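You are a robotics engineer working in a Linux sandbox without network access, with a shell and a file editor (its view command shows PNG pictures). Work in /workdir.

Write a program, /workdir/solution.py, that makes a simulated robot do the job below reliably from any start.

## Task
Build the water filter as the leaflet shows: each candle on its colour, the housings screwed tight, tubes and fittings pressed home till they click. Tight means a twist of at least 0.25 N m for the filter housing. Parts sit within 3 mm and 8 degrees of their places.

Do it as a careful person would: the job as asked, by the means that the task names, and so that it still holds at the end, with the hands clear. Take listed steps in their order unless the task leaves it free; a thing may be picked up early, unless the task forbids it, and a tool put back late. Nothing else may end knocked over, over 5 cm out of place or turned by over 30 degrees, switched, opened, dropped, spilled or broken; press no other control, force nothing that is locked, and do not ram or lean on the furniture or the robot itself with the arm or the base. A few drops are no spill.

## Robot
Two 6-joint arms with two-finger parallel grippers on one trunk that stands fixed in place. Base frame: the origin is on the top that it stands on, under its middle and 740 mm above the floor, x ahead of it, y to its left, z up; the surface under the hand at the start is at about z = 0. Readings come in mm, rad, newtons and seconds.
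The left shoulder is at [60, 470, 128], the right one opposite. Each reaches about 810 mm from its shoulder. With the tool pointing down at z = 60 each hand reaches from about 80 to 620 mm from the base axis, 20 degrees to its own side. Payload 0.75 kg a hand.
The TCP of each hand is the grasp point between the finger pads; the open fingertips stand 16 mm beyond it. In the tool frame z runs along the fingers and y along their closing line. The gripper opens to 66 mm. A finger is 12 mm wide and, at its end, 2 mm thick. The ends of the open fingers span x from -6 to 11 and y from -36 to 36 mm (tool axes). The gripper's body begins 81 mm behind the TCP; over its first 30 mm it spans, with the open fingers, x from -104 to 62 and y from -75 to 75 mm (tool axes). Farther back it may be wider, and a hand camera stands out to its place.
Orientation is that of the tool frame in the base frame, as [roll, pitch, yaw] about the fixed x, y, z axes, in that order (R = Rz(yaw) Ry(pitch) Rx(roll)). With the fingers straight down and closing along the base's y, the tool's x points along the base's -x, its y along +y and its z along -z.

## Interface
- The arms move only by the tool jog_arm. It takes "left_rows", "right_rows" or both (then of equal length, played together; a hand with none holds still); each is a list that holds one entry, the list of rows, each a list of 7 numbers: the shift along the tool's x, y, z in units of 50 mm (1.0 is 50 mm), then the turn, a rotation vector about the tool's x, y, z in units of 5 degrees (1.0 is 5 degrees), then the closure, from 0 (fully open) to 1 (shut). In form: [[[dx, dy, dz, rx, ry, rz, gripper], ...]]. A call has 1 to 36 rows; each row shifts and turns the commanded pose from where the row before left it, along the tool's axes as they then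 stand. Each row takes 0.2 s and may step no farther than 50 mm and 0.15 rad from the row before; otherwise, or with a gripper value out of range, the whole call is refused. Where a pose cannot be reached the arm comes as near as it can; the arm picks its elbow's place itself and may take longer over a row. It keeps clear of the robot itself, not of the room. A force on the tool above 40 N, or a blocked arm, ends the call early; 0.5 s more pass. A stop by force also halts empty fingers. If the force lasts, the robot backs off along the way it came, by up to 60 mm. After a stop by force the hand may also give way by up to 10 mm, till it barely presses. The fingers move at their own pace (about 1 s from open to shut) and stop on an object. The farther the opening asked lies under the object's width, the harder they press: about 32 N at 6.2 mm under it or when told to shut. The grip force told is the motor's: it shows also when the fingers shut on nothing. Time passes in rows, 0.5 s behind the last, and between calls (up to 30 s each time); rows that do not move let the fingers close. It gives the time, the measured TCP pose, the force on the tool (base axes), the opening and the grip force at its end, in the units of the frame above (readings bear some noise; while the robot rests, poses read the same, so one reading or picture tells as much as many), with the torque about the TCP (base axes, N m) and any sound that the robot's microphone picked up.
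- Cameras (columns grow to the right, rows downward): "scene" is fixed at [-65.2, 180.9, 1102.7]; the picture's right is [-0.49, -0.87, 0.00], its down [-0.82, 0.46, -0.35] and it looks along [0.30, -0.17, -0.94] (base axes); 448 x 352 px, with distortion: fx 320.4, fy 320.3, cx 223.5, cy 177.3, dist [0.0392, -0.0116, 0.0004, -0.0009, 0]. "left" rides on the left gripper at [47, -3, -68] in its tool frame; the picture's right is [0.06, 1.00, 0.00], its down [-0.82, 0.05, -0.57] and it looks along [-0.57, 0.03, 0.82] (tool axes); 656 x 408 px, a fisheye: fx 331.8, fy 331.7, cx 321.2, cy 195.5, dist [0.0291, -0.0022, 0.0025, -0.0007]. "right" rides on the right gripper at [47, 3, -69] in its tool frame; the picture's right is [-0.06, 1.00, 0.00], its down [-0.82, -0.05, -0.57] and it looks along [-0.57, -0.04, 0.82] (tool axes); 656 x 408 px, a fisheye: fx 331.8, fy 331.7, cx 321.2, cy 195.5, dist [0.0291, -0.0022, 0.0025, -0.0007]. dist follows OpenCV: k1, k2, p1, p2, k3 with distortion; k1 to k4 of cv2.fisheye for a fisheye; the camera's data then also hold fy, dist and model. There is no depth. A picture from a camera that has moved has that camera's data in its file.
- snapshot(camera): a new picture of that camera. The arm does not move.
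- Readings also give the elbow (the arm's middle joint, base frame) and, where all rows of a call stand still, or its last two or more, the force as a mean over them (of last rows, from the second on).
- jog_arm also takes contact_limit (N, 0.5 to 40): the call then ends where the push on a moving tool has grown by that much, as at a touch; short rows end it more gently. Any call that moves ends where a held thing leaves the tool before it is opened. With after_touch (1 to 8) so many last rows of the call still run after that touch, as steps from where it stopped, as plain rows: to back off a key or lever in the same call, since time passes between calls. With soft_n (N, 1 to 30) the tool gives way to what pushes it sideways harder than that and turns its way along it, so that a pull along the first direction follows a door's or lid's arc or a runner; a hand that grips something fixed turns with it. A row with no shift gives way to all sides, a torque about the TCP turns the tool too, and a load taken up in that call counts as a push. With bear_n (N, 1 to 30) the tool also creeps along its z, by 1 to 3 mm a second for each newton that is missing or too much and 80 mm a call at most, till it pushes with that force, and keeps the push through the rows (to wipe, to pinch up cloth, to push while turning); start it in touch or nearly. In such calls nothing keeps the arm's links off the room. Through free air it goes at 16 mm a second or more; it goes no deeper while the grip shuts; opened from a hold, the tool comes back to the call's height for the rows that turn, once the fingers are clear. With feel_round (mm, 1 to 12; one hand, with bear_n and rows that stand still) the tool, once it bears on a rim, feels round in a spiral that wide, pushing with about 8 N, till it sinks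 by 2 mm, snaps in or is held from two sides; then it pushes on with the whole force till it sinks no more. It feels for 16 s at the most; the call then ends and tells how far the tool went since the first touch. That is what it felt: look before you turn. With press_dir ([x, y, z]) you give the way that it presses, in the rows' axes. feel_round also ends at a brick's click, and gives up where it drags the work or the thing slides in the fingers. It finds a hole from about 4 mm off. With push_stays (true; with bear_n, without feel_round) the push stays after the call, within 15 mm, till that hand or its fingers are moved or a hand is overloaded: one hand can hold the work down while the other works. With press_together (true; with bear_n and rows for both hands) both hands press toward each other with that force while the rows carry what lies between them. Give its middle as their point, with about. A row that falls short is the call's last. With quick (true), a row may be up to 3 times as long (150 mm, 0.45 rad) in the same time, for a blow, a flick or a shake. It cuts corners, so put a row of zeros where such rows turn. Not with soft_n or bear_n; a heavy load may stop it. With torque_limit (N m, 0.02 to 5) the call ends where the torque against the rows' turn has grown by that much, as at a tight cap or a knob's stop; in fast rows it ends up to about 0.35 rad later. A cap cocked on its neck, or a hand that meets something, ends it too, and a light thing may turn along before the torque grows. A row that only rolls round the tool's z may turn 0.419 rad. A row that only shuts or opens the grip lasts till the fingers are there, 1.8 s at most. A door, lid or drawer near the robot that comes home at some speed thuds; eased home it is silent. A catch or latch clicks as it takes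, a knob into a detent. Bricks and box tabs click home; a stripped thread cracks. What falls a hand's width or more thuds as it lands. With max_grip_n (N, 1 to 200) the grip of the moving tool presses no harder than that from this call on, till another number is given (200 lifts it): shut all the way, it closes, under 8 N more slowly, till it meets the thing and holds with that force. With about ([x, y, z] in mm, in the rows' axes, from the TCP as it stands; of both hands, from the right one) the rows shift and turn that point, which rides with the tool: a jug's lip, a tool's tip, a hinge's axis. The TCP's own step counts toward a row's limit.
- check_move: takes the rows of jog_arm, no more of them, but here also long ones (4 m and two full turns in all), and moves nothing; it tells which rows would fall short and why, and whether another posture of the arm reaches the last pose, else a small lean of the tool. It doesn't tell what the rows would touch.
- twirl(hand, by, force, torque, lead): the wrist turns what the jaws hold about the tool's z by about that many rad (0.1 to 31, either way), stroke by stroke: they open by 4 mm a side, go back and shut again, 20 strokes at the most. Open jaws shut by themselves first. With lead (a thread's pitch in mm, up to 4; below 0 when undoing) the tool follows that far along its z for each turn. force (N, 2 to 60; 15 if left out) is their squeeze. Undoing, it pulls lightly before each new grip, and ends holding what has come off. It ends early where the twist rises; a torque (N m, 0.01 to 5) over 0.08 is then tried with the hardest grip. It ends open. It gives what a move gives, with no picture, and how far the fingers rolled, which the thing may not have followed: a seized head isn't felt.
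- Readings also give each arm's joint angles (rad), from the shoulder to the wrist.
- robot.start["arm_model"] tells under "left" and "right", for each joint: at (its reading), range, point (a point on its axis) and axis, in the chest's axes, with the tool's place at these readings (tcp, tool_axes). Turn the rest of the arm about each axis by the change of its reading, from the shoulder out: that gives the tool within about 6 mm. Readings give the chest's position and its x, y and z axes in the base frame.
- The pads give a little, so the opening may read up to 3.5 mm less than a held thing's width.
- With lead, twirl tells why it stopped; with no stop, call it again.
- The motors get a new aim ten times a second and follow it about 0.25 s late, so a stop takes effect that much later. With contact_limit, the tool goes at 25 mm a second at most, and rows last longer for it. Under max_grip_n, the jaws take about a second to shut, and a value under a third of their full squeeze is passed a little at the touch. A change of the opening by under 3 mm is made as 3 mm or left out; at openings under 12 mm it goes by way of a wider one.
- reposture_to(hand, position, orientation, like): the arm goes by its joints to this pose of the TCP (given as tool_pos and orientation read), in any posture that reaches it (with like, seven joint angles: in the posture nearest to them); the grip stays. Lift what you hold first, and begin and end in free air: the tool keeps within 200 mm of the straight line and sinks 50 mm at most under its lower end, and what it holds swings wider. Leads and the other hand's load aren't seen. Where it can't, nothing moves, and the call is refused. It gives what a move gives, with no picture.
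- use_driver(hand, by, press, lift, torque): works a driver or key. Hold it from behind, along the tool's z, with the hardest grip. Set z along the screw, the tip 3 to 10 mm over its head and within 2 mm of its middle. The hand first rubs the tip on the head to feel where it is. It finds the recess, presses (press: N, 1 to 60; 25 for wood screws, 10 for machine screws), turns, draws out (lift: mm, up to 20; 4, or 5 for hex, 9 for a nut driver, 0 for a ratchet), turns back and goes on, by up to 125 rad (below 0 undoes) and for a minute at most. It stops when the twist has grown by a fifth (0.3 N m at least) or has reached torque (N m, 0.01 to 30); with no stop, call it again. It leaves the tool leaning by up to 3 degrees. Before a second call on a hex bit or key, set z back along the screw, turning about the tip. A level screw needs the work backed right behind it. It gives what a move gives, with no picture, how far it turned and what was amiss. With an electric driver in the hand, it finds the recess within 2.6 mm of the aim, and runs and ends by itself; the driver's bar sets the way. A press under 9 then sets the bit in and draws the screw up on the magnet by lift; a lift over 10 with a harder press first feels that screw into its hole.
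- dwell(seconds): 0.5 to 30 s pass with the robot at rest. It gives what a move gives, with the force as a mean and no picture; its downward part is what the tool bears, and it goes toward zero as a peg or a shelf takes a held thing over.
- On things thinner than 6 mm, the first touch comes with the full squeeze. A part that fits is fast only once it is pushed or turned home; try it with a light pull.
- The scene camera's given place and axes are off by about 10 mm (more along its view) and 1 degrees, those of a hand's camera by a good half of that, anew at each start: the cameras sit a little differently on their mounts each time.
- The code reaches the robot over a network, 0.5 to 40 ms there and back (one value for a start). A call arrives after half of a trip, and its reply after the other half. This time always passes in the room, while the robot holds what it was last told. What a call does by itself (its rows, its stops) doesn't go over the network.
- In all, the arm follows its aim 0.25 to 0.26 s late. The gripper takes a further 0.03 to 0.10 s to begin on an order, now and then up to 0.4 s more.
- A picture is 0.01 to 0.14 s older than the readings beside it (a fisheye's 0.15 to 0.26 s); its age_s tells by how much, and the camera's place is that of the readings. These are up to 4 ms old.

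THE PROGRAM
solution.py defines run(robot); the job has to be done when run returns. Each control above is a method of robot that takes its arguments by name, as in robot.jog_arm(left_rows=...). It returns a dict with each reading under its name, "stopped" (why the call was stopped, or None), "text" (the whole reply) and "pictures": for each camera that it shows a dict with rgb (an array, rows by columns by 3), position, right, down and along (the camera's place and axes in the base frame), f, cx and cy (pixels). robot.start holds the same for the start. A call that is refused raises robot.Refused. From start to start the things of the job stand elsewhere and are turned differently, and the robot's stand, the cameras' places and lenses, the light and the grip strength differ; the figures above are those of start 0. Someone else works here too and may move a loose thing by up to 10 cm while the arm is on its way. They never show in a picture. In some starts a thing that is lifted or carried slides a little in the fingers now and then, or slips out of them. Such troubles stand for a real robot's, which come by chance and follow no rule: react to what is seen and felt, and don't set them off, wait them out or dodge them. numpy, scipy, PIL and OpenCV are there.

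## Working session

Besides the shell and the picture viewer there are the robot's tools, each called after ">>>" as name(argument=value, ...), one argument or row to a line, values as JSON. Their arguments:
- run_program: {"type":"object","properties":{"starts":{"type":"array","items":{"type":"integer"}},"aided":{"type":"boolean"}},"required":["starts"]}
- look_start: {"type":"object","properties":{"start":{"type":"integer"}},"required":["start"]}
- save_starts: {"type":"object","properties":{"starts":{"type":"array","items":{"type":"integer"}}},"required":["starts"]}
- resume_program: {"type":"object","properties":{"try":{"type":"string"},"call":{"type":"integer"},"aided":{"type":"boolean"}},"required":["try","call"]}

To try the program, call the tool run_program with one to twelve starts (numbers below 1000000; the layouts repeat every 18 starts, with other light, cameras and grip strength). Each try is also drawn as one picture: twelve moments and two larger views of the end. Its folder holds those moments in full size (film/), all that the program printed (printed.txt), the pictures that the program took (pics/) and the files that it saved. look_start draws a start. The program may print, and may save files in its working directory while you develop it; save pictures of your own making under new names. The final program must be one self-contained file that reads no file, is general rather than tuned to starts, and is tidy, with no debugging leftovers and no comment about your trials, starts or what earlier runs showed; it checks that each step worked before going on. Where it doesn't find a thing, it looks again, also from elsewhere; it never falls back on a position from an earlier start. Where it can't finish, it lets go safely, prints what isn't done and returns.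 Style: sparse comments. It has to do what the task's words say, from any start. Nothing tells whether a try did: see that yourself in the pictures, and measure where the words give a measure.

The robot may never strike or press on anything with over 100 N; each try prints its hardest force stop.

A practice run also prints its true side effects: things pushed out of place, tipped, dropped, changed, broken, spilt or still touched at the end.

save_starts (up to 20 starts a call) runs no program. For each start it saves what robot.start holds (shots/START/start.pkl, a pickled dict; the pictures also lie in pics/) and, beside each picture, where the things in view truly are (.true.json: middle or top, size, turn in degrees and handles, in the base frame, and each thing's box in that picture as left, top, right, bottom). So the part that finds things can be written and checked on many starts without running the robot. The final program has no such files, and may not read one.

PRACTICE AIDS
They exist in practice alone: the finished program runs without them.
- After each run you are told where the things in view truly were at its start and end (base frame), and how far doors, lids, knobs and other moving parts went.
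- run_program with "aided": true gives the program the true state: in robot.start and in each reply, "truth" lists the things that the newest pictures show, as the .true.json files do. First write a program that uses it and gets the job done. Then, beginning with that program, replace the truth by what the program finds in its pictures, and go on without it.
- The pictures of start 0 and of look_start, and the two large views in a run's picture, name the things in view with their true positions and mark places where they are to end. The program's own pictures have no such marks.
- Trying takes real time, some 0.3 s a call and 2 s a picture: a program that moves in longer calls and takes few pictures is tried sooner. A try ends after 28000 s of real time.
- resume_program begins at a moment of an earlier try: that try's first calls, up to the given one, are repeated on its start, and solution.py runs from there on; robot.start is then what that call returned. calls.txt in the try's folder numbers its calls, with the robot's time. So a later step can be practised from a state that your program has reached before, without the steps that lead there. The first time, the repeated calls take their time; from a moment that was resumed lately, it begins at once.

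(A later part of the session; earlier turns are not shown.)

```bash
cd /workdir && cat src/f_job.py | head -420
```

```text
# ---------------------------------------------------------------- taking parts

# How a part is held. low: height of the lowest fingertip on it; bite: from the fingertips to the middle of the contact;
# draw: the lift that frees it from its stand; leans: the best one first; spots: where the part's axis may lie in the tool.
Hold = namedtuple('Hold', 'low bite width opening draw yaws leans banks spots squeeze ease', defaults=((0,), ((3.75, 0),), 200, 14))
ROUND = range(-180, 180, 15)
ROLLED = [side + roll for side in (0, 180) for roll in (0, 18, -18, 36, -36)]
HOLDS = {
    'ring': Hold(-.4, 3, 3.6, 17, 10, (0, 15, -15, 30, -30, 180, 165, -165, 150, -150), (0, 8, -8), spots=((3.75, 26.1), (3.75, -26.1)), squeeze=14, ease=3),
    'candle': Hold(50, 12, 36.5, 56, 10, ROUND, (0, 10, 20, 30, 40)),
    'bung': Hold(10.5, 4, 22.5, 38, 18, ROUND, (0, 15, -15, 25, -25, 35, -35)),
    'housing': Hold(66, 12, 53, 66, 10, ROUND, (0, 8, 16, 24), spots=((1, 0),)),
    'tube': Hold(39, 8, 9, 28, 26, (90, -90), (0, 10, 20, 30, 40), (0, 10, -10, 20, -20)),
    'gauge': Hold(27.5, 7, 39, 56, 26, ROUND, (0, 10, 20, 30, 40)),
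    'elbow': Hold(25, 8, 15, 32, 26, (90, -90), (0, 10, 20, 30, 40)),
    'knob': Hold(4, 7, 26, 42, 10, range(-180, 180, 36), (-25, -35, -15, 0, 15, 25, 35), ease=20),
    'spout': Hold(42, 8, 8, 30, 26, (-15, -5, -25), (42, 49), ease=7),
}
LYING = {
    'candle': [dict(low=low, opening=opening, yaws=ROLLED) for low in (50, 28, 8) for opening in (56, 44)],
    'housing': [dict(low=low, yaws=ROLLED) for low in (66, 45, 24)],
    'bung': [dict(opening=opening, yaws=ROLLED) for opening in (38, 30)],
    'knob': [dict(opening=opening, yaws=ROLLED) for opening in (42, 34)],
    'gauge': [dict(opening=opening, yaws=ROLLED) for opening in (56, 47)],
    'tube': [dict(low=24, bite=3, width=58.5, opening=66), dict(low=24, bite=3, spots=((3.75, 25), (3.75, -25)), ease=9)],
    'elbow': [dict(low=26, bite=5, width=30, opening=48, spots=((3.75, -7 * side),), yaws=(90 - 90 * side,)) for side in (1, -1)],
}

# How a part goes in. level: its foot when seated; entry: how far above that it meets its socket; top: where fingertips can
# press it; turns: those at which it fits; sure: how far it has to sink to be in; aside: from where its socket shows well;
# free: how far above its seat it is let go.
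Socket = namedtuple('Socket', 'level entry top clicks turns sure aside free', defaults=(None, False, ROUND, 4.5, (0, 0), 0))
SOCKETS = {
    'ring': Socket(30.8, 14, free=17),
    'candle': Socket(DISC, 12, (0, 11, 75)),
    'bung': Socket(109.8, 9, (0, 0, 18), sure=2),
    'housing': Socket(34, 94, aside=(-45, 0)),
    'tube': Socket(29, 19, (0, 0, 53.5), True, (0, 180)),
    'gauge': Socket(29, 19, (0, 0, 43), True, (0,)),
    'elbow': Socket(29, 19, (0, 0, 41), True, (0,), aside=(20, 6)),
    'knob': Socket(35.5, 11, (0, 0, 19), True),
    'spout': Socket(29, 19, None, True, (0,), aside=(7, -24)),
}
PITCH, TURNS, TIGHT = 3., 3., .6

# The leaflet: each part with its place on the head.
STEPS = [(name, shift(x, y, SOCKETS[name.split()[-1]].level) @ turn('z', 180 * (name == 'spout'))) for name, x, y in [
    *((colour + ' candle' if sort == 'candle' else sort, 0, y) for sort in ('ring', 'candle', 'bung', 'housing') for colour, y in BOSSES.items()),
    ('tube', NEAR_ROW, -45), ('tube', NEAR_ROW, 45), ('gauge', NEAR_ROW, 120), ('elbow', 0, 147.9), ('spout', 0, -147.9), ('knob', NEAR_ROW, -120)]]


Way = namedtuple('Way', 'effort hold G place')


def faces_right(part, off):
    return any(abs(yaw_of(turn('z', yaw) @ off)) < 8 for yaw in SOCKETS[part.sort].turns) or part.sort == 'gauge'


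def seats(part, place):
    """The turns in which a part may enter its socket. A fallen elbow can be stood there askew, to be turned afterwards."""
    more = {'gauge': ROUND, 'elbow': (45, -45, 135, -135)}.get(part.sort, ()) if part.fallen else ()
    turns = [turn('z', yaw) for yaw in (*SOCKETS[part.sort].turns, *more)]
    return [(0 if faces_right(part, T) else 20 + abs(yaw_of(T)) / 4, place @ T) for T in turns]


def heading_to(arm, point):
    return np.degrees(np.arctan2(*(point - arm.points[1])[1::-1]))


def grasp_pose(hold, yaw, lean, bank, spot):
    height = hold.low + hold.bite * np.cos(np.radians(lean)) + 5 * np.sin(np.radians(abs(lean)))
    return hand_at([0, 0, height], yaw, lean, bank) @ shift(-spot[0], -spot[1], hold.bite - 15)


def holds_for(part):
    hold = HOLDS[part.sort]
    if part.sort == 'ring' and part.fallen:
        return [hold._replace(yaws=ROUND, leans=(0, 12, -12), banks=(0, 15, -15), opening=13, ease=6)]
    if not part.fallen or tilt_of(part.T) < 20:
        return [hold]
    leans = (0, *(sign * lean for sign in (1, -1) for lean in (10, 20, 30, 35, 40, 45, 50, 60, 75, 90, 105, 120, 130, 140)))
    level = hold._replace(yaws=(0, 180), leans=leans, banks=(0,))
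    holds = [level._replace(**change) for change in LYING[part.sort]]
    if tilt_of(part.T) > 160:
        return [holds[0]._replace(yaws=range(-180, 180, 18))]
    return holds + [hold] if tilt_of(part.T) < 45 else holds


def grasps(part, hold):
    """The tool's poses on a part, each with a penalty for its slant and for how much the ground shortens its bite."""
    for bank, lean, spot, yaw in product(hold.banks, hold.leans, hold.spots, hold.yaws):
        G, short = grasp_pose(hold, yaw, lean, bank, spot), 0.
        A = part.T @ G
        if A[2, 2] > -.55:
            continue
        if part.fallen:
            tips = apply(A, list(product((-1.2, 8.7), (-hold.width / 2, hold.width / 2), [15])))
            short = max(part.lowest(part.T) + .3 - tips[:, 2].min(), 0) / -A[2, 2]
        if short < hold.bite + 1:
            slant = min(((lean - hold.leans[0]) / hold.ease) ** 2, 15) + (bank / 10) ** 2 + (2 * short / hold.bite) ** 2
            yield G @ shift(z=-short), slant + (30 * A[2, 1] ** 2 + 20 / (hold.opening - hold.width) if part.fallen else 0)


class Job:
    def __init__(self, robot):
        self.robot = robot
        self.right, self.left = Arm(robot, 'right'), Arm(robot, 'left')
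        self.room = Room([self.right, self.left])
        self.loads = {self.right: None, self.left: None}
        self.busy = None

    def park(self, arm):
        part = self.loads[arm]
        if part:
            travel(self.room, arm, shift(z=SOCKETS[part.sort].entry + 18) @ self.room.head @ part.place @ inv(part.hold), part)
        else:
            travel(self.room, arm, hand_at([280, np.sign(arm.points[0, 1]) * 400, 260]))

    def use(self, arm):
        if self.busy not in (None, arm):
            self.park(self.busy)
        self.busy = arm

    def prepare(self):
        room, right, left = self.room, self.right, self.left
        left.move(hand_at([280, 400, 280]))
        room.head = calibrate(right)
        right.closure, pictures = 0., []
        for spot, yaw, lean in (((330, -60, 225), 20, 12), ((350, -280, 230), 0, 15), ((400, -420, 230), 0, 10),
                                ((270, -400, 230), -85, 12), ((170, -350, 220), -90, 22)):
            right.move(hand_at(spot, yaw, lean), wait=1)
            pictures.append(right.look())
        right.move(hand_at([280, -400, 260]))
        room.wall = find_border(pictures[3:], -90, 450, 1000)[0]
        leaflet, length = find_border(pictures[:3], 0, room.head[0, 3] + 70, LEAFLET + 15)
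        room.leaflet = None if leaflet is None else (leaflet, max(LEAFLET - length / 2, length / 2))
        calibrate(left, room.head)
        left.closure = 0.
        for spot, yaw, lean in (((340, 200, 225), -60, 5), ((170, 180, 225), -60, 5)):
            left.move(hand_at(spot, yaw, lean), wait=1)
            pictures.append(left.look())
        left.move(hand_at([280, 400, 260]))
        for picture in pictures:
            room.update(picture)
        room.map_ground(pictures)

    def plan(self, arm, part, places, to_table=False):
        """The best way to hold a part so that it can go to one of some places, each given with a penalty."""
        room, socket, posts, starts, ways, costs, bound = self.room, SOCKETS[part.sort], self.room.posts(part), [], [], {}, 400
        for hold in holds_for(part):
            wide, narrow = hand_points(hold.opening), hand_points(min(hold.width + 10, OPEN))
            for G, effort in grasps(part, hold):
                A = part.T @ G
                if to_table or G[2, 2] < -.6:
                    effort += 15 * sum(np.abs(to_vec(inv(A) @ T) / spread(8, 12)).max() < 1 for T in part.tried)
                    stops = [A, A @ shift(z=-50), part.slide @ A, shift(z=hold.draw + 15) @ part.slide @ A]
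                    starts.append((effort + cost(room, arm, stops, wide, posts, bound - effort, part.fallen), hold, G, narrow))
        for effort, hold, G, hand in sorted(starts, key=lambda start: start[0]):
            for penalty, place in places:
                B = shift(z=socket.free) @ room.head @ place @ G
                key = (hold.width, *B[:3].round(2).flat)
                if effort + penalty < bound and B[2, 2] < -.6:
                    if key not in costs:
                        stops = [B, B @ shift(z=-40), shift(z=35 if to_table else socket.entry + 18) @ B]
                        costs[key] = cost(room, arm, stops, hand, posts, bound - effort, to_table)
                    ways.append(Way(effort + penalty + costs[key], hold, G, place))
                    bound = min(bound, ways[-1].effort + 10)
        ways = {id(way.G): way for way in sorted(ways, key=lambda way: -way.effort)}.values()
        for way in sorted(ways, key=lambda way: way.effort)[:15]:
            if way.effort < bound and arm.may_go(part.T @ way.G) and arm.may_go(part.slide @ part.T @ way.G):
                return way
        return Way(np.inf, None, None, None)

    def look_at(self, arm, spot, *how):
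        arm.closure, T = 0., vantage(self.room, arm, spot, *how)
        if T is None:
            return []
        travel(self.room, arm, T)
        return [arm.look()]

    def search(self, arm, part):
        """Pictures of where a part or its like was last seen, then of the places round there, then of the whole table."""
        known = [other.T[:2, 3] for other in [part] + self.room.parts if other.sort == part.sort and other.T is not None and not other.fitted]
        last = known[0] if known else self.room.head[:2, 3]
        spots = sorted(product((430, 290, 150), range(-540, 200, 140)), key=lambda spot: np.linalg.norm(spot - last))
        for spot in [last + step for step in ((0, 0), (-80, 0), (80, 0), (0, 80), (0, -80))] + spots:
            yield from self.look_at(arm, spot)

    def find(self, arm, part):
        for k, picture in enumerate(self.search(arm, part)):
            if part in self.room.update(picture) or part.T is not None and part.moved and self.room.confirm(picture, part):
                return
            log(' not seen', self.robot.n)
            if part.moved and k == 2:
                break
            if k == 4:
                part.T = None
        part.lost = True
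        raise Trouble('no %s stands ready' % part.name)

    def find_fallen(self, arm, part, place):
        """Seeks a part in any pose, and makes sure of it from several sides."""
        room, fallen, doubted = self.room, FALLEN[part.name], []
        for picture in self.search(arm, part):
            guesses = [found.T for found in room.sight_fallen(picture, part)]
            spots = [spot for spot in (T @ shift(z=fallen.middle) for T in guesses) if sum(apart(spot, other) < 25 for other in doubted) < 2]
            log(' sought', self.robot.n, len(guesses), [T[:3, 3] for T in spots[:1]])
            if not spots:
                continue
            pictures = self.look_at(arm, spots[0][:3, 3], 200)
            for _ in range(2):
                pictures += self.look_at(arm, spots[0][:3, 3], 180, 25, pictures)
            best = room.pin_down([picture] + pictures, part)
            log(' lies', self.robot.n, best.T[:3, 3], tilt_of(best.T), part.lowest(best.T), best.hits, best.tried, nt(self, part, best.T))
            if best.hits > max(.45 * best.tried, 50) and -6 < part.lowest(best.T) < 140:
                room.map_ground([picture] + pictures, fallen.colour)
                part.lies(best.T)
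                off = inv(room.head @ place) @ part.T
                part.fitted = np.hypot(*off[:2, 3]) < 3.5 and off[2, 3] < 13 and tilt_of(off) < 25 and faces_right(part, off)
                part.place = place @ turn('z', yaw_of(off))
                return
            doubted.append(spots[0])
        raise Trouble('no %s is found' % part.name)

    def see_spout(self, arm, spout):
        """Only from straight above does the hook show which way it points."""
        return any(self.room.confirm(picture, spout) for picture in self.look_at(arm, apply(spout.T, [0, 20, 0]), 330, -15))

    def track(self, arm, part, mm, degrees):
        """Sees again where a part is that the hand is about to take."""
        sigma = spread((mm, mm, .5), (.3, .3, degrees if part.sort in ('tube', 'elbow', 'knob') else .01))
        middle = pose(p=part.T[:3, 3])
        if part.fallen:
            sigma, middle = spread((mm, mm, 1), (1, 1, degrees / 2)), pose(p=apply(part.T, part.points()).mean(0))
        model = placed(part.model or part.kind.model, inv(middle) @ part.T)
        found = refine(arm.look().behind(self.room.screens(part)), model, middle, sigma, (2 * mm + 6, 10, 6, 3, 2), around(mm), .5)
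        log(' track', self.robot.n, dg(inv(middle) @ found.T), found.hits, found.tried)
        if found.hits < max(.33 * found.tried, 12):
            raise Trouble('the %s is not where it was' % part.name)
        part.T = found.T @ inv(middle) @ part.T

    def grasp(self, arm, part, way):
        _, hold, G, place = way
        if G is None:
            raise Trouble('the %s cannot be reached' % part.name)
        log(' plan', arm.side, round(way.effort), 'lean', round(tilt_of(G @ DOWN)), 'from', (part.T @ G)[:3, 2], 'to', (place @ G)[:3, 2], hold.width)
        arm.closure = 1 - hold.opening / OPEN
        part.tried.append(part.T @ G)
        travel(self.room, arm, part.T @ G @ shift(z=-50))
        self.track(arm, part, 7, 8)
        arm.reach(part.T @ G @ shift(z=-28), part.T @ G @ shift(z=-8), stride=12)
        self.track(arm, part, 2, 2)
        arm.settle(part.T @ G, within=1.3, height=.7, tries=5)
        pads = shift(3.75, 0, 15 - hold.bite)
        off = to_vec(inv(arm.tool @ pads) @ part.T @ G @ pads)
        log(' at', dg(from_vec(off)), arm.force)
        if np.linalg.norm(off[:3]) > 5:
            raise Trouble('the hand does not get to the %s' % part.name)
        part.hold, part.width, part.place = pads @ from_vec(off * [1, 0, 1, 0, 1, 0]) @ inv(G @ pads), hold.width, place
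        self.loads[arm], part.fitted, part.moved, part.source, arm.heard = part, False, True, part.slide @ part.T, ''
        arm.grip(0, max_grip_n=hold.squeeze)
        log(' width', arm.width, arm.reply[arm.side + '_finger_force'])
        self.check_hold(arm)
        if part.slide[:3, 3].any():
            slide, part.slide = part.slide, np.eye(4)
            arm.reach(slide @ arm.tool, stride=7)

    def take(self, arm, part, way):
        self.grasp(arm, part, way)
        arm.reach(shift(z=way.hold.draw + 15) @ arm.tool, stride=8)
        self.check_hold(arm)

    def rests(self, arm, part):
        """Places on the bare table for a part, the better the more upright it is and the more its top faces the arm that will fit it."""
        fitter = self.right if self.loads[self.right] in (None, part) else self.left
        spot, places = self.room.bare_spot({arm, fitter}), []
        for tilt, yaw, face in product(FALLEN[part.name].rests, range(-108, 109, 36), (0, 180) if part.sort in ('tube', 'elbow') else ROLLED):
            T = turn('z', heading_to(fitter, spot) + yaw) @ turn('y', -tilt) @ turn('z', face)
            T = pose(p=spot - [*apply(T, part.points()).mean(0)[:2], part.lowest(T)]) @ T
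            places.append((tilt / 3 + (yaw / 45) ** 2 if tilt % 180 else 0, inv(self.room.head) @ T))
        return places

    def lay_down(self, arm, part):
        """Puts the held part on the bare table, to take it afresh."""
        room, hand = self.room, hand_points(min(part.width + 12, OPEN))

        def effort(penalty, place):
            T = room.head @ place @ inv(part.hold)
            return penalty + cost(room, arm, [T, T @ shift(z=-40), shift(z=35) @ T], hand, room.posts(part), low=True)

        rest = room.head @ min(self.rests(arm, part), key=lambda rest: effort(*rest))[1]
        log(' lay', self.robot.n, rest[:3, 3], tilt_of(rest))
        travel(room, arm, shift(z=35) @ rest @ inv(part.hold), part)
        self.see_hold(arm, arm.look())
        arm.move(shift(z=12) @ rest @ inv(part.hold), rest @ inv(part.hold), stride=4, contact_limit=25)
        self.let_go(arm)
        part.fallen, part.relays, part.tried = True, part.relays + 1, []
        self.recover(arm)

    def holds(self, arm):
        width = self.loads[arm].width
        return abs(arm.width - width) < min(4, .5 * width)

    def check_hold(self, arm):
        part = self.loads[arm]
        if not self.holds(arm):
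            raise Trouble('the %s is not in the fingers' % part.name)
        part.T = arm.tool @ part.hold

    def see_hold(self, arm, picture):
        """Learns how the part lies in the fingers now; tells whether that could be made out."""
        self.check_hold(arm)
        part, pads = self.loads[arm], shift(4, 0, 7)
        model = placed(part.model or part.kind.whole or part.kind.model, inv(pads) @ part.hold)
        sigma = {'ring': spread(1, 3), 'spout': spread((3, .4, 3), (1, 4, 1))}.get(part.sort, spread((1, .3, 1), (.3, 2, .5)))
        slips = [turn('y', sign * angle) for angle in (10, 22, 35, 48) for sign in (1, -1)]
        slips += [shift(x, 0, z) for x, z in ((0, 4), (4, 0), (-4, 0), (0, -4), (0, 9), (4, 5))]
        found = refine(picture, model, arm.tool @ pads, sigma, (16, 10, 6, 3, 2), slips, .75)
        if found.hits < .6 * found.tried:
            slips += [turn(axis, angle) for axis in 'xz' for angle in (12, -12, 25, -25, 40, -40)]
            rolled = refine(picture, model, arm.tool @ pads, spread((3, 1, 3), 6), (24, 16, 10, 6, 3, 2), slips, .75)
            log(' rolled', self.robot.n, dg(inv(arm.tool @ pads) @ rolled.T), rolled.hits, rolled.tried, 'not', found.hits)
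            found = rolled if rolled.hits > 1.25 * found.hits else found
        log(' hand', self.robot.n, dg(inv(arm.tool @ pads) @ found.T), found.hits, found.tried)
        clear = found.hits > .35 * found.tried
        if clear:
            part.hold = inv(arm.tool) @ found.T @ inv(pads) @ part.hold
        part.T = arm.tool @ part.hold
        return clear

    def see_head(self, picture, part):
        """The head as it stands in this picture, which is truer close by than the arm's own reckoning."""
        room = self.room
        picture = picture.behind(room.screens(part) + ([] if part.sort == 'ring' else list(part.posts() + [0, 0, 1, 0, 0])))
        found = refine(picture, room.assembly, room.head, spread((3, 3, 1), (.15, .15, .5)), (14, 8, 5, 3, 2), around(5) + around(12, 8), .5)
        log(' head', dg(inv(room.head) @ found.T), found.hits, found.tried)
        if found.tried < 30:
            return room.head
        room.head_lost = found.hits < max(.35 * found.tried, 15)
        if room.head_lost:
            raise Trouble('the head is not where it was')
        if apart(found.T @ part.place, room.head @ part.place) > 2.5 and found.hits > 50:
            room.move_head(found.T)
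        return found.T

    def find_head_again(self, arm):
        room = self.room
        travel(room, arm, vantage(room, arm, apply(room.head, [-30, 100 * (arm is self.left), 0]), 370), self.loads[arm])
        picture = arm.look()
        nudges = [step @ turn('z', yaw) for k in range(7) for step in around(17 * k, max(6 * k, 1)) for yaw in (0, 8, -8)]
        found = refine(picture, room.assembly, room.head, spread((15, 15, 1), (.2, .2, 6)), (16, 8, 4, 2), nudges, .5)
        log(' head again', self.robot.n, dg(inv(room.head) @ found.T), found.hits, found.tried)
        if found.hits > max(.3 * found.tried, 80):
            room.move_head(found.T)
        room.head_lost = False

    def hover(self, arm, place, height, aside=(0, 0)):
        """Holds the part over its place; returns that place as seen from there."""
        part = self.loads[arm]
        self.check_hold(arm)
        arm.reach(self.room.head @ shift(*aside, height) @ place @ inv(part.hold), stride=10)
        picture = arm.look()
        clear, T = self.see_hold(arm, picture), shift(z=SOCKETS[part.sort].free) @ self.room.head @ place @ inv(part.hold)
        spare = self.room.spare(T, hand_points(arm.width), self.room.posts(part))
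        log(' spare', round(spare, 1))
        if part.name in FALLEN and not (clear and spare > -6 and arm.joints_for(T) is not None):
            part.lost = True
            raise Trouble('the %s sits badly in the fingers' % part.name)
        return self.see_head(picture, part) @ place

    def height(self, arm, seat):
        return (inv(seat) @ arm.tool @ self.loads[arm].hold)[2, 3]

    def is_in(self, arm, part, seat, height):
        """Whether the held part has clicked, or else looks to be in its socket below some height."""
        if 'snap' in arm.heard:
            return True
        self.see_hold(arm, arm.look())
        off = inv(seat) @ part.T
        log(' seen', dg(off), nt(self, part, seat))
        return off[2, 3] < height and np.hypot(*off[:2, 3]) < 6.5 and tilt_of(off) < 12

    def sink(self, arm, part, seat):
        """Lowers the held part onto its socket, and feels for the opening if it lands on the rim."""
        socket = SOCKETS[part.sort]
        entry, inside = socket.entry, socket.entry - socket.sure
        for level in (entry - 3.5, max(entry - 8, 3)):
            arm.move(seat @ shift(z=level) @ inv(part.hold), stride=3)
            log(' in', dg(inv(seat) @ arm.tool @ part.hold), arm.force)
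            if not inside < self.height(arm, seat) < level + 1.5:
                break
        for force in (9, 12) if part.sort == 'bung' else ():
            if self.height(arm, seat) > inside:
                arm.bear(-force * UP, part.hold[:3, 3])
                log(' borne', dg(inv(seat) @ arm.tool @ part.hold), arm.force)
        if self.height(arm, seat) > inside and part.sort != 'bung':
            arm.push(5, bear_n=5, feel_round=4, press_dir=[float(v) for v in -arm.tool[2, :3]])
            log(' felt', dg(inv(seat) @ arm.tool @ part.hold), arm.force)

    def enter(self, arm, part):
        """Brings the held part into its socket."""
        socket = SOCKETS[part.sort]
        travel(self.room, arm, shift(z=socket.entry + 18) @ self.room.head @ part.place @ inv(part.hold), part)
        for nudge in [np.eye(4)] * 2 + around(1.5, 3):
            seat = self.hover(arm, part.place, socket.entry + 8, socket.aside)
            if any(socket.aside):
                arm.reach(seat @ shift(z=socket.entry + 8) @ inv(part.hold), stride=8)
            arm.settle(seat @ nudge @ shift(z=socket.entry + 2.5) @ inv(part.hold), part.hold[:3, 3], .7, 1.2)
            log(' over', self.robot.n, dg(inv(seat) @ arm.tool @ part.hold), nt(self, part, seat))
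            arm.heard = ''
            self.sink(arm, part, seat @ nudge)
            if self.is_in(arm, part, seat, socket.entry - socket.sure + .5):
                return seat
            arm.move(shift(z=socket.entry + 8 - self.height(arm, seat)) @ arm.tool, stride=5)
        raise Trouble('the %s does not go in' % part.name)

    def press(self, arm, part, seat):
        """Presses the held part straight down, ever harder, till it clicks or is home."""
```

```bash
cd /workdir && sed -n 420,800p src/f_job.py
```

```text
        """Presses the held part straight down, ever harder, till it clicks or is home."""
        clicks = SOCKETS[part.sort].clicks
        while self.height(arm, seat) > 4:
            before = self.height(arm, seat)
            arm.move(seat @ shift(z=max(before - 7, 1.5)) @ inv(part.hold), stride=3.5)
            log(' down', dg(inv(seat) @ arm.tool @ part.hold), arm.force)
            if self.height(arm, seat) > before - 2.5:
                break
        for force in (12, 16, 20, 24, 28, 31, 34, 36):
            arm.bear(-force * UP, part.hold[:3, 3])
            height = self.height(arm, seat)
            log(' press', force, dg(inv(seat) @ arm.tool @ part.hold), arm.force, arm.heard, nt(self, part, seat))
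            if height < (-9 if part.sort == 'spout' else -3.5) or ('snap' in arm.heard and force >= 20 if clicks else force >= 16 and height < .8):
                break
        arm.bear(-2 * UP, part.hold[:3, 3])
        if clicks and not self.is_in(arm, part, seat, 8):
            raise Trouble('the %s has missed its socket' % part.name)

    def hook(self, arm, part):
        """Hooks the ring's far side over its boss and draws it snug, so that it falls home when let go."""
        grip = unit(apply(inv(part.hold), [3.75, 0, 13]) * [1, 1, 0])
        dip = pose(p=26 * grip) @ pose(rot(np.radians(8) * np.cross(grip, UP))) @ pose(p=-26 * grip)
        travel(self.room, arm, shift(z=44) @ self.room.head @ part.place @ dip @ inv(part.hold), part)
        seat = self.hover(arm, part.place @ dip, 32) @ inv(dip)
        level = DISC + 2.2 - part.place[2, 3] - apply(inv(part.hold), [(-1.2, 0, 15), (8.7, 0, 15)])[:, 2].min()
        for slack, height, within in ((3, 7, 1.), (3, 0, 1.5), (-1, 0, .6)):
            arm.settle(seat @ pose(p=(level + height) * UP - slack * grip) @ dip @ inv(part.hold), part.hold[:3, 3], within, 1., 5)
            log(' hook', self.robot.n, dg(inv(seat) @ arm.tool @ part.hold), grip, arm.force)
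        self.check_hold(arm)

    def cover(self, arm, part):
        """Lowers a housing over its candle onto the thread."""
        travel(self.room, arm, shift(z=112) @ self.room.head @ part.place @ inv(part.hold), part)
        seat = self.hover(arm, part.place, 106, SOCKETS['housing'].aside)
        arm.reach(seat @ shift(z=104) @ inv(part.hold), stride=15)
        arm.settle(seat @ shift(z=97) @ inv(part.hold), part.hold[:3, 3], 1.5, 3)
        arm.reach(*(seat @ shift(z=height) @ inv(part.hold) for height in (75, 45)), stride=8)
        seat = self.hover(arm, part.place, 20)
        arm.settle(seat @ shift(z=13.7) @ inv(part.hold), part.hold[:3, 3], .6, 2)
        log(' over', self.robot.n, dg(inv(seat) @ arm.tool @ part.hold), arm.force)
        arm.move(seat @ shift(z=5.7) @ inv(part.hold), stride=3, wait=1)
        log(' in', dg(inv(seat) @ arm.tool @ part.hold), arm.force)
        if (inv(seat) @ arm.tool @ part.hold)[2, 3] > 12.7:
            raise Trouble('the housing does not get down to its thread')
        return seat

    def screw(self, arm, seat):
        """Turns a housing down stroke by stroke: briskly at first, slowly near the end of its thread."""
        heading = heading_to(arm, seat[:3, 3])
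        turned, stroke, brisk = 0., 2.4, 2 * np.pi * TURNS - .9
        arm.reach(hand_at(apply(seat, [0, 0, 90]), np.degrees(np.arctan2(-arm.tool[0, 1], arm.tool[1, 1]))))
        while turned < 2 * np.pi * (TURNS + 1):
            start = hand_at(apply(seat, [0, 0, 82.7 + PITCH * max(TURNS - turned / 2 / np.pi, 0)]), heading + np.degrees(stroke / 2))
            arm.reach(start)
            arm.settle(start, (0, 0, 0), 1, 3, 3)
            if abs(arm.grip(0, max_grip_n=200) - HOLDS['housing'].width) > 4:
                raise Trouble('the housing is not in the fingers')
            first, stopped = arm.q[5], None
            quick = np.clip(brisk - turned, 0, stroke)
            for angle, step in ((quick, .3), (stroke - quick, .035)):
                n = int(np.ceil(angle / step))
                if n and not stopped:
                    row = [0., 0., float(PITCH * angle / n / 2 / np.pi / 50), 0., 0., float(np.degrees(angle / n) / 5), 1.]
                    stopped = arm.jog([row] * n, torque_limit=.2)['stopped']
            turned += arm.q[5] - first
            log(' turn', self.robot.n, round(np.degrees(turned)), dg(inv(start) @ arm.tool), arm.force, arm.torque, nt(self, 'housing', seat))
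            if stopped:
                for _ in range(12):
                    arm.jog([[0., 0., 0., 0., 0., .15, 1.]] + arm.still(3))
                    log('   tight', dg(inv(start) @ arm.tool), arm.torque, nt(self, 'housing', seat))
                    if arm.torque[2] > TIGHT:
                        arm.grip(OPEN)
                        return
            arm.grip(OPEN)
        self.reseat(arm, seat, heading)
        raise Trouble('the housing does not come tight')

    def reseat(self, arm, seat, heading):
        """A housing that spins freely has missed its thread: lifts it a little and sets it down again."""
        T = hand_at(apply(seat, [0, 0, 80]), heading)
        arm.reach(T)
        arm.settle(T, (0, 0, 0), 1, 2, 4)
        arm.grip(0)
        arm.move(shift(z=15) @ T, stride=3)
        arm.settle(shift(z=15) @ T, (0, 0, 80), .7, 6, 4)
        arm.move(shift(z=6) @ T, stride=2, wait=1)
        log(' reseated', dg(inv(T) @ arm.tool), arm.force, nt(self, 'housing', seat))
        arm.grip(OPEN)

    def let_go(self, arm):
        part = self.loads[arm]
        part.T, part.hold, self.loads[arm] = arm.tool @ part.hold, None, None
        arm.grip(min(max(arm.width, part.width) + 12, OPEN))

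    def inspect(self, arm, part):
        """Draws back and tells whether a part is home: by its click, or else by how it looks."""
        room, socket = self.room, SOCKETS[part.sort]
        arm.back_off(80 if part.sort == 'spout' else 40)
        part.T = room.head @ part.place
        if socket.clicks and 'snap' in arm.heard:
            log(' AFTER snap', self.robot.n, nt(self, part, part.T))
            return True
        arm.grip(OPEN)
        picture = arm.look()
        head = self.see_head(picture, part)
        screens = room.screens(part) + (list(posts_at(head, HEAD_POSTS)) if part.sort == 'ring' else [])
        found = refine(picture.behind(screens), part.kind.model, head @ part.place, spread(3, 4), nudges=[shift(z=6), shift(z=12), *around(4)], enough=.5)
        off = inv(head @ part.place) @ found.T
        log(' AFTER', part.sort, self.robot.n, dg(off), found.hits, found.tried, nt(self, part, found.T), arm.heard)
        if part.sort == 'housing':
            room.move_head(head)
        part.T = room.head @ part.place @ off
        there = found.hits > .35 * found.tried and np.hypot(*off[:2, 3]) < 4
        part.fitted = there or part.sort == 'housing'
        part.lost = not part.fitted and part.name in FALLEN
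        return there and off[2, 3] < 2.5 and tilt_of(off) < 6 and not socket.clicks

    def poise(self, arm, part, poses):
        """Brings the shut fingers over the best of some poses; returns that pose as seen from there."""
        posts, hand = self.room.posts(part), hand_points(0)
        T = min(poses, key=lambda T: (tilt_of(T @ DOWN) / 5) ** 2 + cost(self.room, arm, [T, shift(z=25) @ T], hand, posts))
        arm.closure = .5
        travel(self.room, arm, shift(z=25) @ T)
        T = inv(self.room.head) @ T
        T = self.see_head(arm.look(), part) @ T
        arm.grip(0, max_grip_n=200)
        return T

    def tamp(self, arm, part):
        """Presses a part that stands too high home with the fingertips."""
        socket, seat = SOCKETS[part.sort], self.room.head @ part.place
        top = apply(seat, socket.top)
        T = self.poise(arm, part, [hand_at(top, yaw_of(seat) + yaw, lean) @ shift(-3.75, 0, -15)
                                   for yaw in HOLDS[part.sort].yaws for lean in (0, 10, 20)])
        arm.settle(pose(p=apply(part.T, socket.top) - top + 4 * UP) @ T, within=.7)
        arm.move(T, stride=3)
        foot = apply(inv(T), seat[:3, 3])
        for force in (10, 17, 24, 30, 34, 36) if socket.clicks else (10, 17, 22):
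            if 'snap' not in arm.heard and arm.tool[2, 3] > T[2, 3] - 4:
                arm.bear(force * unit(seat[:3, 3] - top), foot)
                log(' tamp', force, dg(inv(T) @ arm.tool), arm.force, arm.heard, nt(self, part, seat))
        arm.bear(-2 * UP, foot)

    def nudge(self, arm, part):
        """Strokes the high side of a ring that hangs askew outward and down over its boss."""
        out, middle = -unit(part.T[:3, 2] * [1, 1, 0]), (self.room.head @ part.place)[:3, 3] * [1, 1, 0]
        heading = np.degrees(np.arctan2(out[1], out[0]))
        T = self.poise(arm, part, [hand_at(middle + 22.5 * out + 55 * UP, heading + back + yaw) @ shift(edge, 0, -15)
                                   for back, edge in ((0, -8.7), (180, 1.2)) for yaw in (0, 25, -25)])
        arm.settle(T, within=.7, height=1.5)
        sunk = 8.5
        for outward in (1, 2.7, 3.5):
            arm.move(pose(p=outward * out - max(min(sunk + 1.5, 11.5), sunk) * UP) @ T, stride=3)
            sunk = T[2, 3] - arm.tool[2, 3]
            log(' nudge', dg(inv(T) @ arm.tool), arm.force, nt(self, part, T))
        if sunk > 9.3:
            arm.bear(0 * UP, [3.75, 0, 15])
            arm.settle(pose(p=2.8 * out - 7.5 * UP) @ T, within=.7, height=1.5, tries=4)
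            arm.move(pose(p=3.8 * out - 17 * UP) @ T, stride=3)
            log(' nudge', dg(inv(T) @ arm.tool), arm.force, nt(self, part, T))

    def fetch(self, arm, part, place):
        """Gets a part into the hand, fit to go to its place; tells whether that needs no further step."""
        if part.lost:
            if part.hold is not None:
                self.lay_down(arm, part)
            self.find_fallen(arm, part, place)
            return False
        if part.sort == 'spout':
            self.present_spout(part, place)
        elif not part.fallen:
            self.find(arm, part)
        part.lost = part.fallen
        way = direct = self.plan(arm, part, seats(part, place))
        if part.fallen and direct.effort > 40 + 50 * part.relays:
            relay = self.plan(arm, part, self.rests(arm, part), True)
            log(' relay?', direct.effort, relay.effort)
            way = relay if relay.effort < direct.effort + 20 else direct
        self.take(arm, part, way)
        part.lost = way is not direct
        return way is direct

    def attempt(self, arm, part, place):
        """One step toward fitting a part, from wherever it is now; tells whether it is home."""
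        part.fitted &= part.sort != 'spout'
        if part.fitted and part.sort != 'housing':
            (self.nudge if part.sort == 'ring' else self.tamp)(arm, part)
            home = self.inspect(arm, part)
            part.fitted &= home or not SOCKETS[part.sort].clicks
            return home
        if (part.lost or part.hold is None and not part.fitted) and not self.fetch(arm, part, place):
            return False
        seat = self.room.head @ place
        if part.sort == 'ring':
            self.hook(arm, part)
        elif part.sort != 'housing':
            seat = self.enter(arm, part)
            if not faces_right(part, inv(place) @ part.place):
                self.let_go(arm)
                part.lost = True
                self.recover(arm)
                return False
            self.press(arm, part, seat)
        elif not part.fitted:
            seat = self.cover(arm, part)
        else:
            arm.closure = 0.
            travel(self.room, arm, hand_at(apply(seat, [0, 0, 135]), heading_to(arm, seat[:3, 3])))
        if not part.fitted:
            self.let_go(arm)
            part.fitted, part.fallen, part.model = True, False, None
        if part.sort == 'housing':
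            self.screw(arm, seat)
        return self.inspect(arm, part)

    def recover(self, arm):
        """Gets the hand out of the work after a mishap."""
        part = self.loads[arm]
        if part:
            arm.jog(arm.still(3))
            if not self.holds(arm):
                part.T, part.hold, self.loads[arm] = arm.tool @ part.hold, None, None
                part.lost |= part.name in FALLEN and np.linalg.norm((part.T - part.source)[:3, 3]) > 8
        if not self.loads[arm] and arm.tool[2, 3] < 150:
            arm.grip(min(arm.width + 10, OPEN))
            arm.back_off(30)
        if arm.tool[2, 3] < 215:
            arm.move(raised(arm, arm.tool, min(arm.tool[2, 3] + 110, 225)), stride=15)

    def put_back(self, arm):
        part = self.loads[arm]
        if not part:
            return
        home = part.source @ inv(part.hold)
        travel(self.room, arm, shift(z=HOLDS[part.sort].draw + 15) @ home, part)
        arm.settle(shift(z=HOLDS[part.sort].draw) @ home, part.hold[:3, 3])
        arm.move(home, stride=4, contact_limit=25)
        self.let_go(arm)
        self.recover(arm)

    def persist(self, step, failure, tries=5):
        """Repeats a step till it tells that it has worked."""
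        for _ in range(tries):
            try:
                if self.room.head_lost:
                    self.find_head_again(self.busy)
                if step():
                    return
            except Trouble as trouble:
                log(' TROUBLE', self.robot.n, trouble)
                self.recover(self.busy)
        raise Trouble(failure)

    def choose_arm(self, part, place):
        arms = [self.left, self.right] if part.sort in IN_TRAY else [self.right]
        arms = [arm for arm in arms if self.loads[arm] is (None if part.hold is None else part)]
        if len(arms) > 1 and part.T is not None:
            arms.sort(key=lambda arm: arm is not self.busy if part.fitted else np.linalg.norm(part.T[:3, 3] - arm.points[1]))
            if not (part.fitted or part.lost):
                arms.sort(key=lambda arm: self.plan(arm, part, seats(part, place)).effort)
        self.use(arms[0])
        return arms[0]

    def install(self, name, place):
        parts = [part for part in self.room.parts if part.name == name and not part.done]
        if name != 'bung':
            parts.sort(key=lambda part: np.inf if part.T is None else np.linalg.norm(part.T[:3, 3] - self.right.points[1]))
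        part, self.right.heard, self.left.heard = parts[0], '', ''
        log('=====', part.name, self.robot.n, self.robot.t)
        self.persist(lambda: self.attempt(self.choose_arm(part, place), part, place), 'the %s could not be fitted' % name, 14)
        part.done = True

    def clear_way(self, name, place):
        if name == 'bung' and place[1, 3] > 0:
            self.persist(self.free_bungs, 'the bungs cannot be reached')
        if name == 'elbow':
            self.persist(self.fetch_spout, 'the spout cannot be taken')

    def free_bungs(self):
        """Slides the strip of bungs out of the corner beside the plinth; it is slid back with the last of them."""
        arm, parts = self.right, self.room.parts
        bungs = [part for part in parts if part.name == 'bung']
        places = seats(bungs[0], shift(z=SOCKETS['bung'].level))
        log('===== slide', self.robot.n)
        self.use(arm)
        for bung in bungs:
            if bung.T is None:
                self.find(arm, bung)
        bungs.sort(key=lambda bung: bung.T[0, 3])
        parts[:] = bungs + [part for part in parts if part not in bungs]
        self.find(arm, bungs[1])
        stands, way, efforts = [bung.T for bung in bungs], unit((bungs[2].T - bungs[0].T)[:3, 3] * [1, 1, 0]), {}
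        for distance in range(0, 121, 20):
            for bung, T in zip(bungs, stands):
                bung.T = pose(p=distance * way) @ T
            efforts[distance] = self.plan(arm, bungs[0], places).effort + distance / 8 + 8 * (distance > 0)
            if efforts[distance] < 20 + distance / 8:
                break
        for bung, T in zip(bungs, stands):
            bung.T = T
        slide = pose(p=min(efforts, key=efforts.get) * way)
        log(' efforts', efforts)
        if slide[:3, 3].any():
            bungs[2].slide = slide
            self.grasp(arm, bungs[2], self.plan(arm, bungs[2], places))
            self.let_go(arm)
            bungs[2].slide = inv(slide)
            for bung in bungs[:2]:
                bung.T = slide @ bung.T
        return True

    def fetch_spout(self):
        """The spout stands in the way of the elbow, so it is taken up before its turn."""
        spout, place = self.room.parts[-1], dict(STEPS)['spout']
        log('===== fetch spout', self.robot.n)
        if spout.hold is None:
            self.fetch(self.right, spout, place)
        self.use(self.left)
        return True

    def present_spout(self, spout, place):
        """The left hand turns the spout in its tray, so that the right hand can take it the way round that it needs."""
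        left, right = self.left, self.right
        self.use(right if spout.moved and spout.T[1, 3] < 0 else left)
        if spout.moved:
            self.see_spout(self.busy, spout)
        else:
            self.find(left, next(part for part in self.room.parts if part.name == 'elbow'))
        stand, way, efforts = spout.T, unit((right.points[1] - spout.T[:3, 3]) * [1, 1, 0]), {}

        def turned(T, angle, distance):
            return upright(T[:3, 3] + distance * way, angle) @ pose(T[:3, :3])

        for angle, distance in product((0, 25, 45, 65), (0, 15, 30)) if stand[1, 3] > 0 else [(0, 0)]:
            spout.T = turned(stand, angle, distance)
            efforts[angle, distance] = self.plan(right, spout, [(0, place)]).effort + angle / 15 + distance / 3 + 3 * (angle + distance > 0)
        spout.T, change = stand, np.array(min(efforts, key=efforts.get))
        log(' turn spout', *change)
        if change.any():
            self.use(left)
            self.grasp(left, spout, self.plan(left, spout, [(0, inv(self.room.head) @ turned(stand, *change))]))
            left.reach(*(shift(z=2) @ turned(spout.T, *share * change) @ inv(spout.hold) for share in np.linspace(0, 1, 15)))
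            left.reach(shift(z=-2) @ left.tool)
            self.check_hold(left)
            self.let_go(left)
            left.back_off(80)
            self.see_spout(left, spout)
        self.use(right)

    def finish(self):
        """Puts back whatever is still held and takes both hands clear of the work."""
        for arm in sorted(self.loads, key=lambda arm: arm is not self.busy):
            for step in (self.recover, self.put_back, self.park):
                try:
                    step(arm)
                except (Trouble, self.robot.Refused) as trouble:
                    print('While clearing away:', trouble)


def run(robot):
    job, left_to_do = Job(robot), list(STEPS)
    try:
        job.prepare()
        while left_to_do:
            job.clear_way(*left_to_do[0])
            job.install(*left_to_do[0])
            left_to_do.pop(0)
        print('The water filter is built.')
    except (Trouble, robot.Refused) as trouble:
        print('Stopped: %s. Not fitted: %s.' % (trouble, ', '.join(name for name, _ in left_to_do)))
    if job.room.head is not None:
        job.finish()
```

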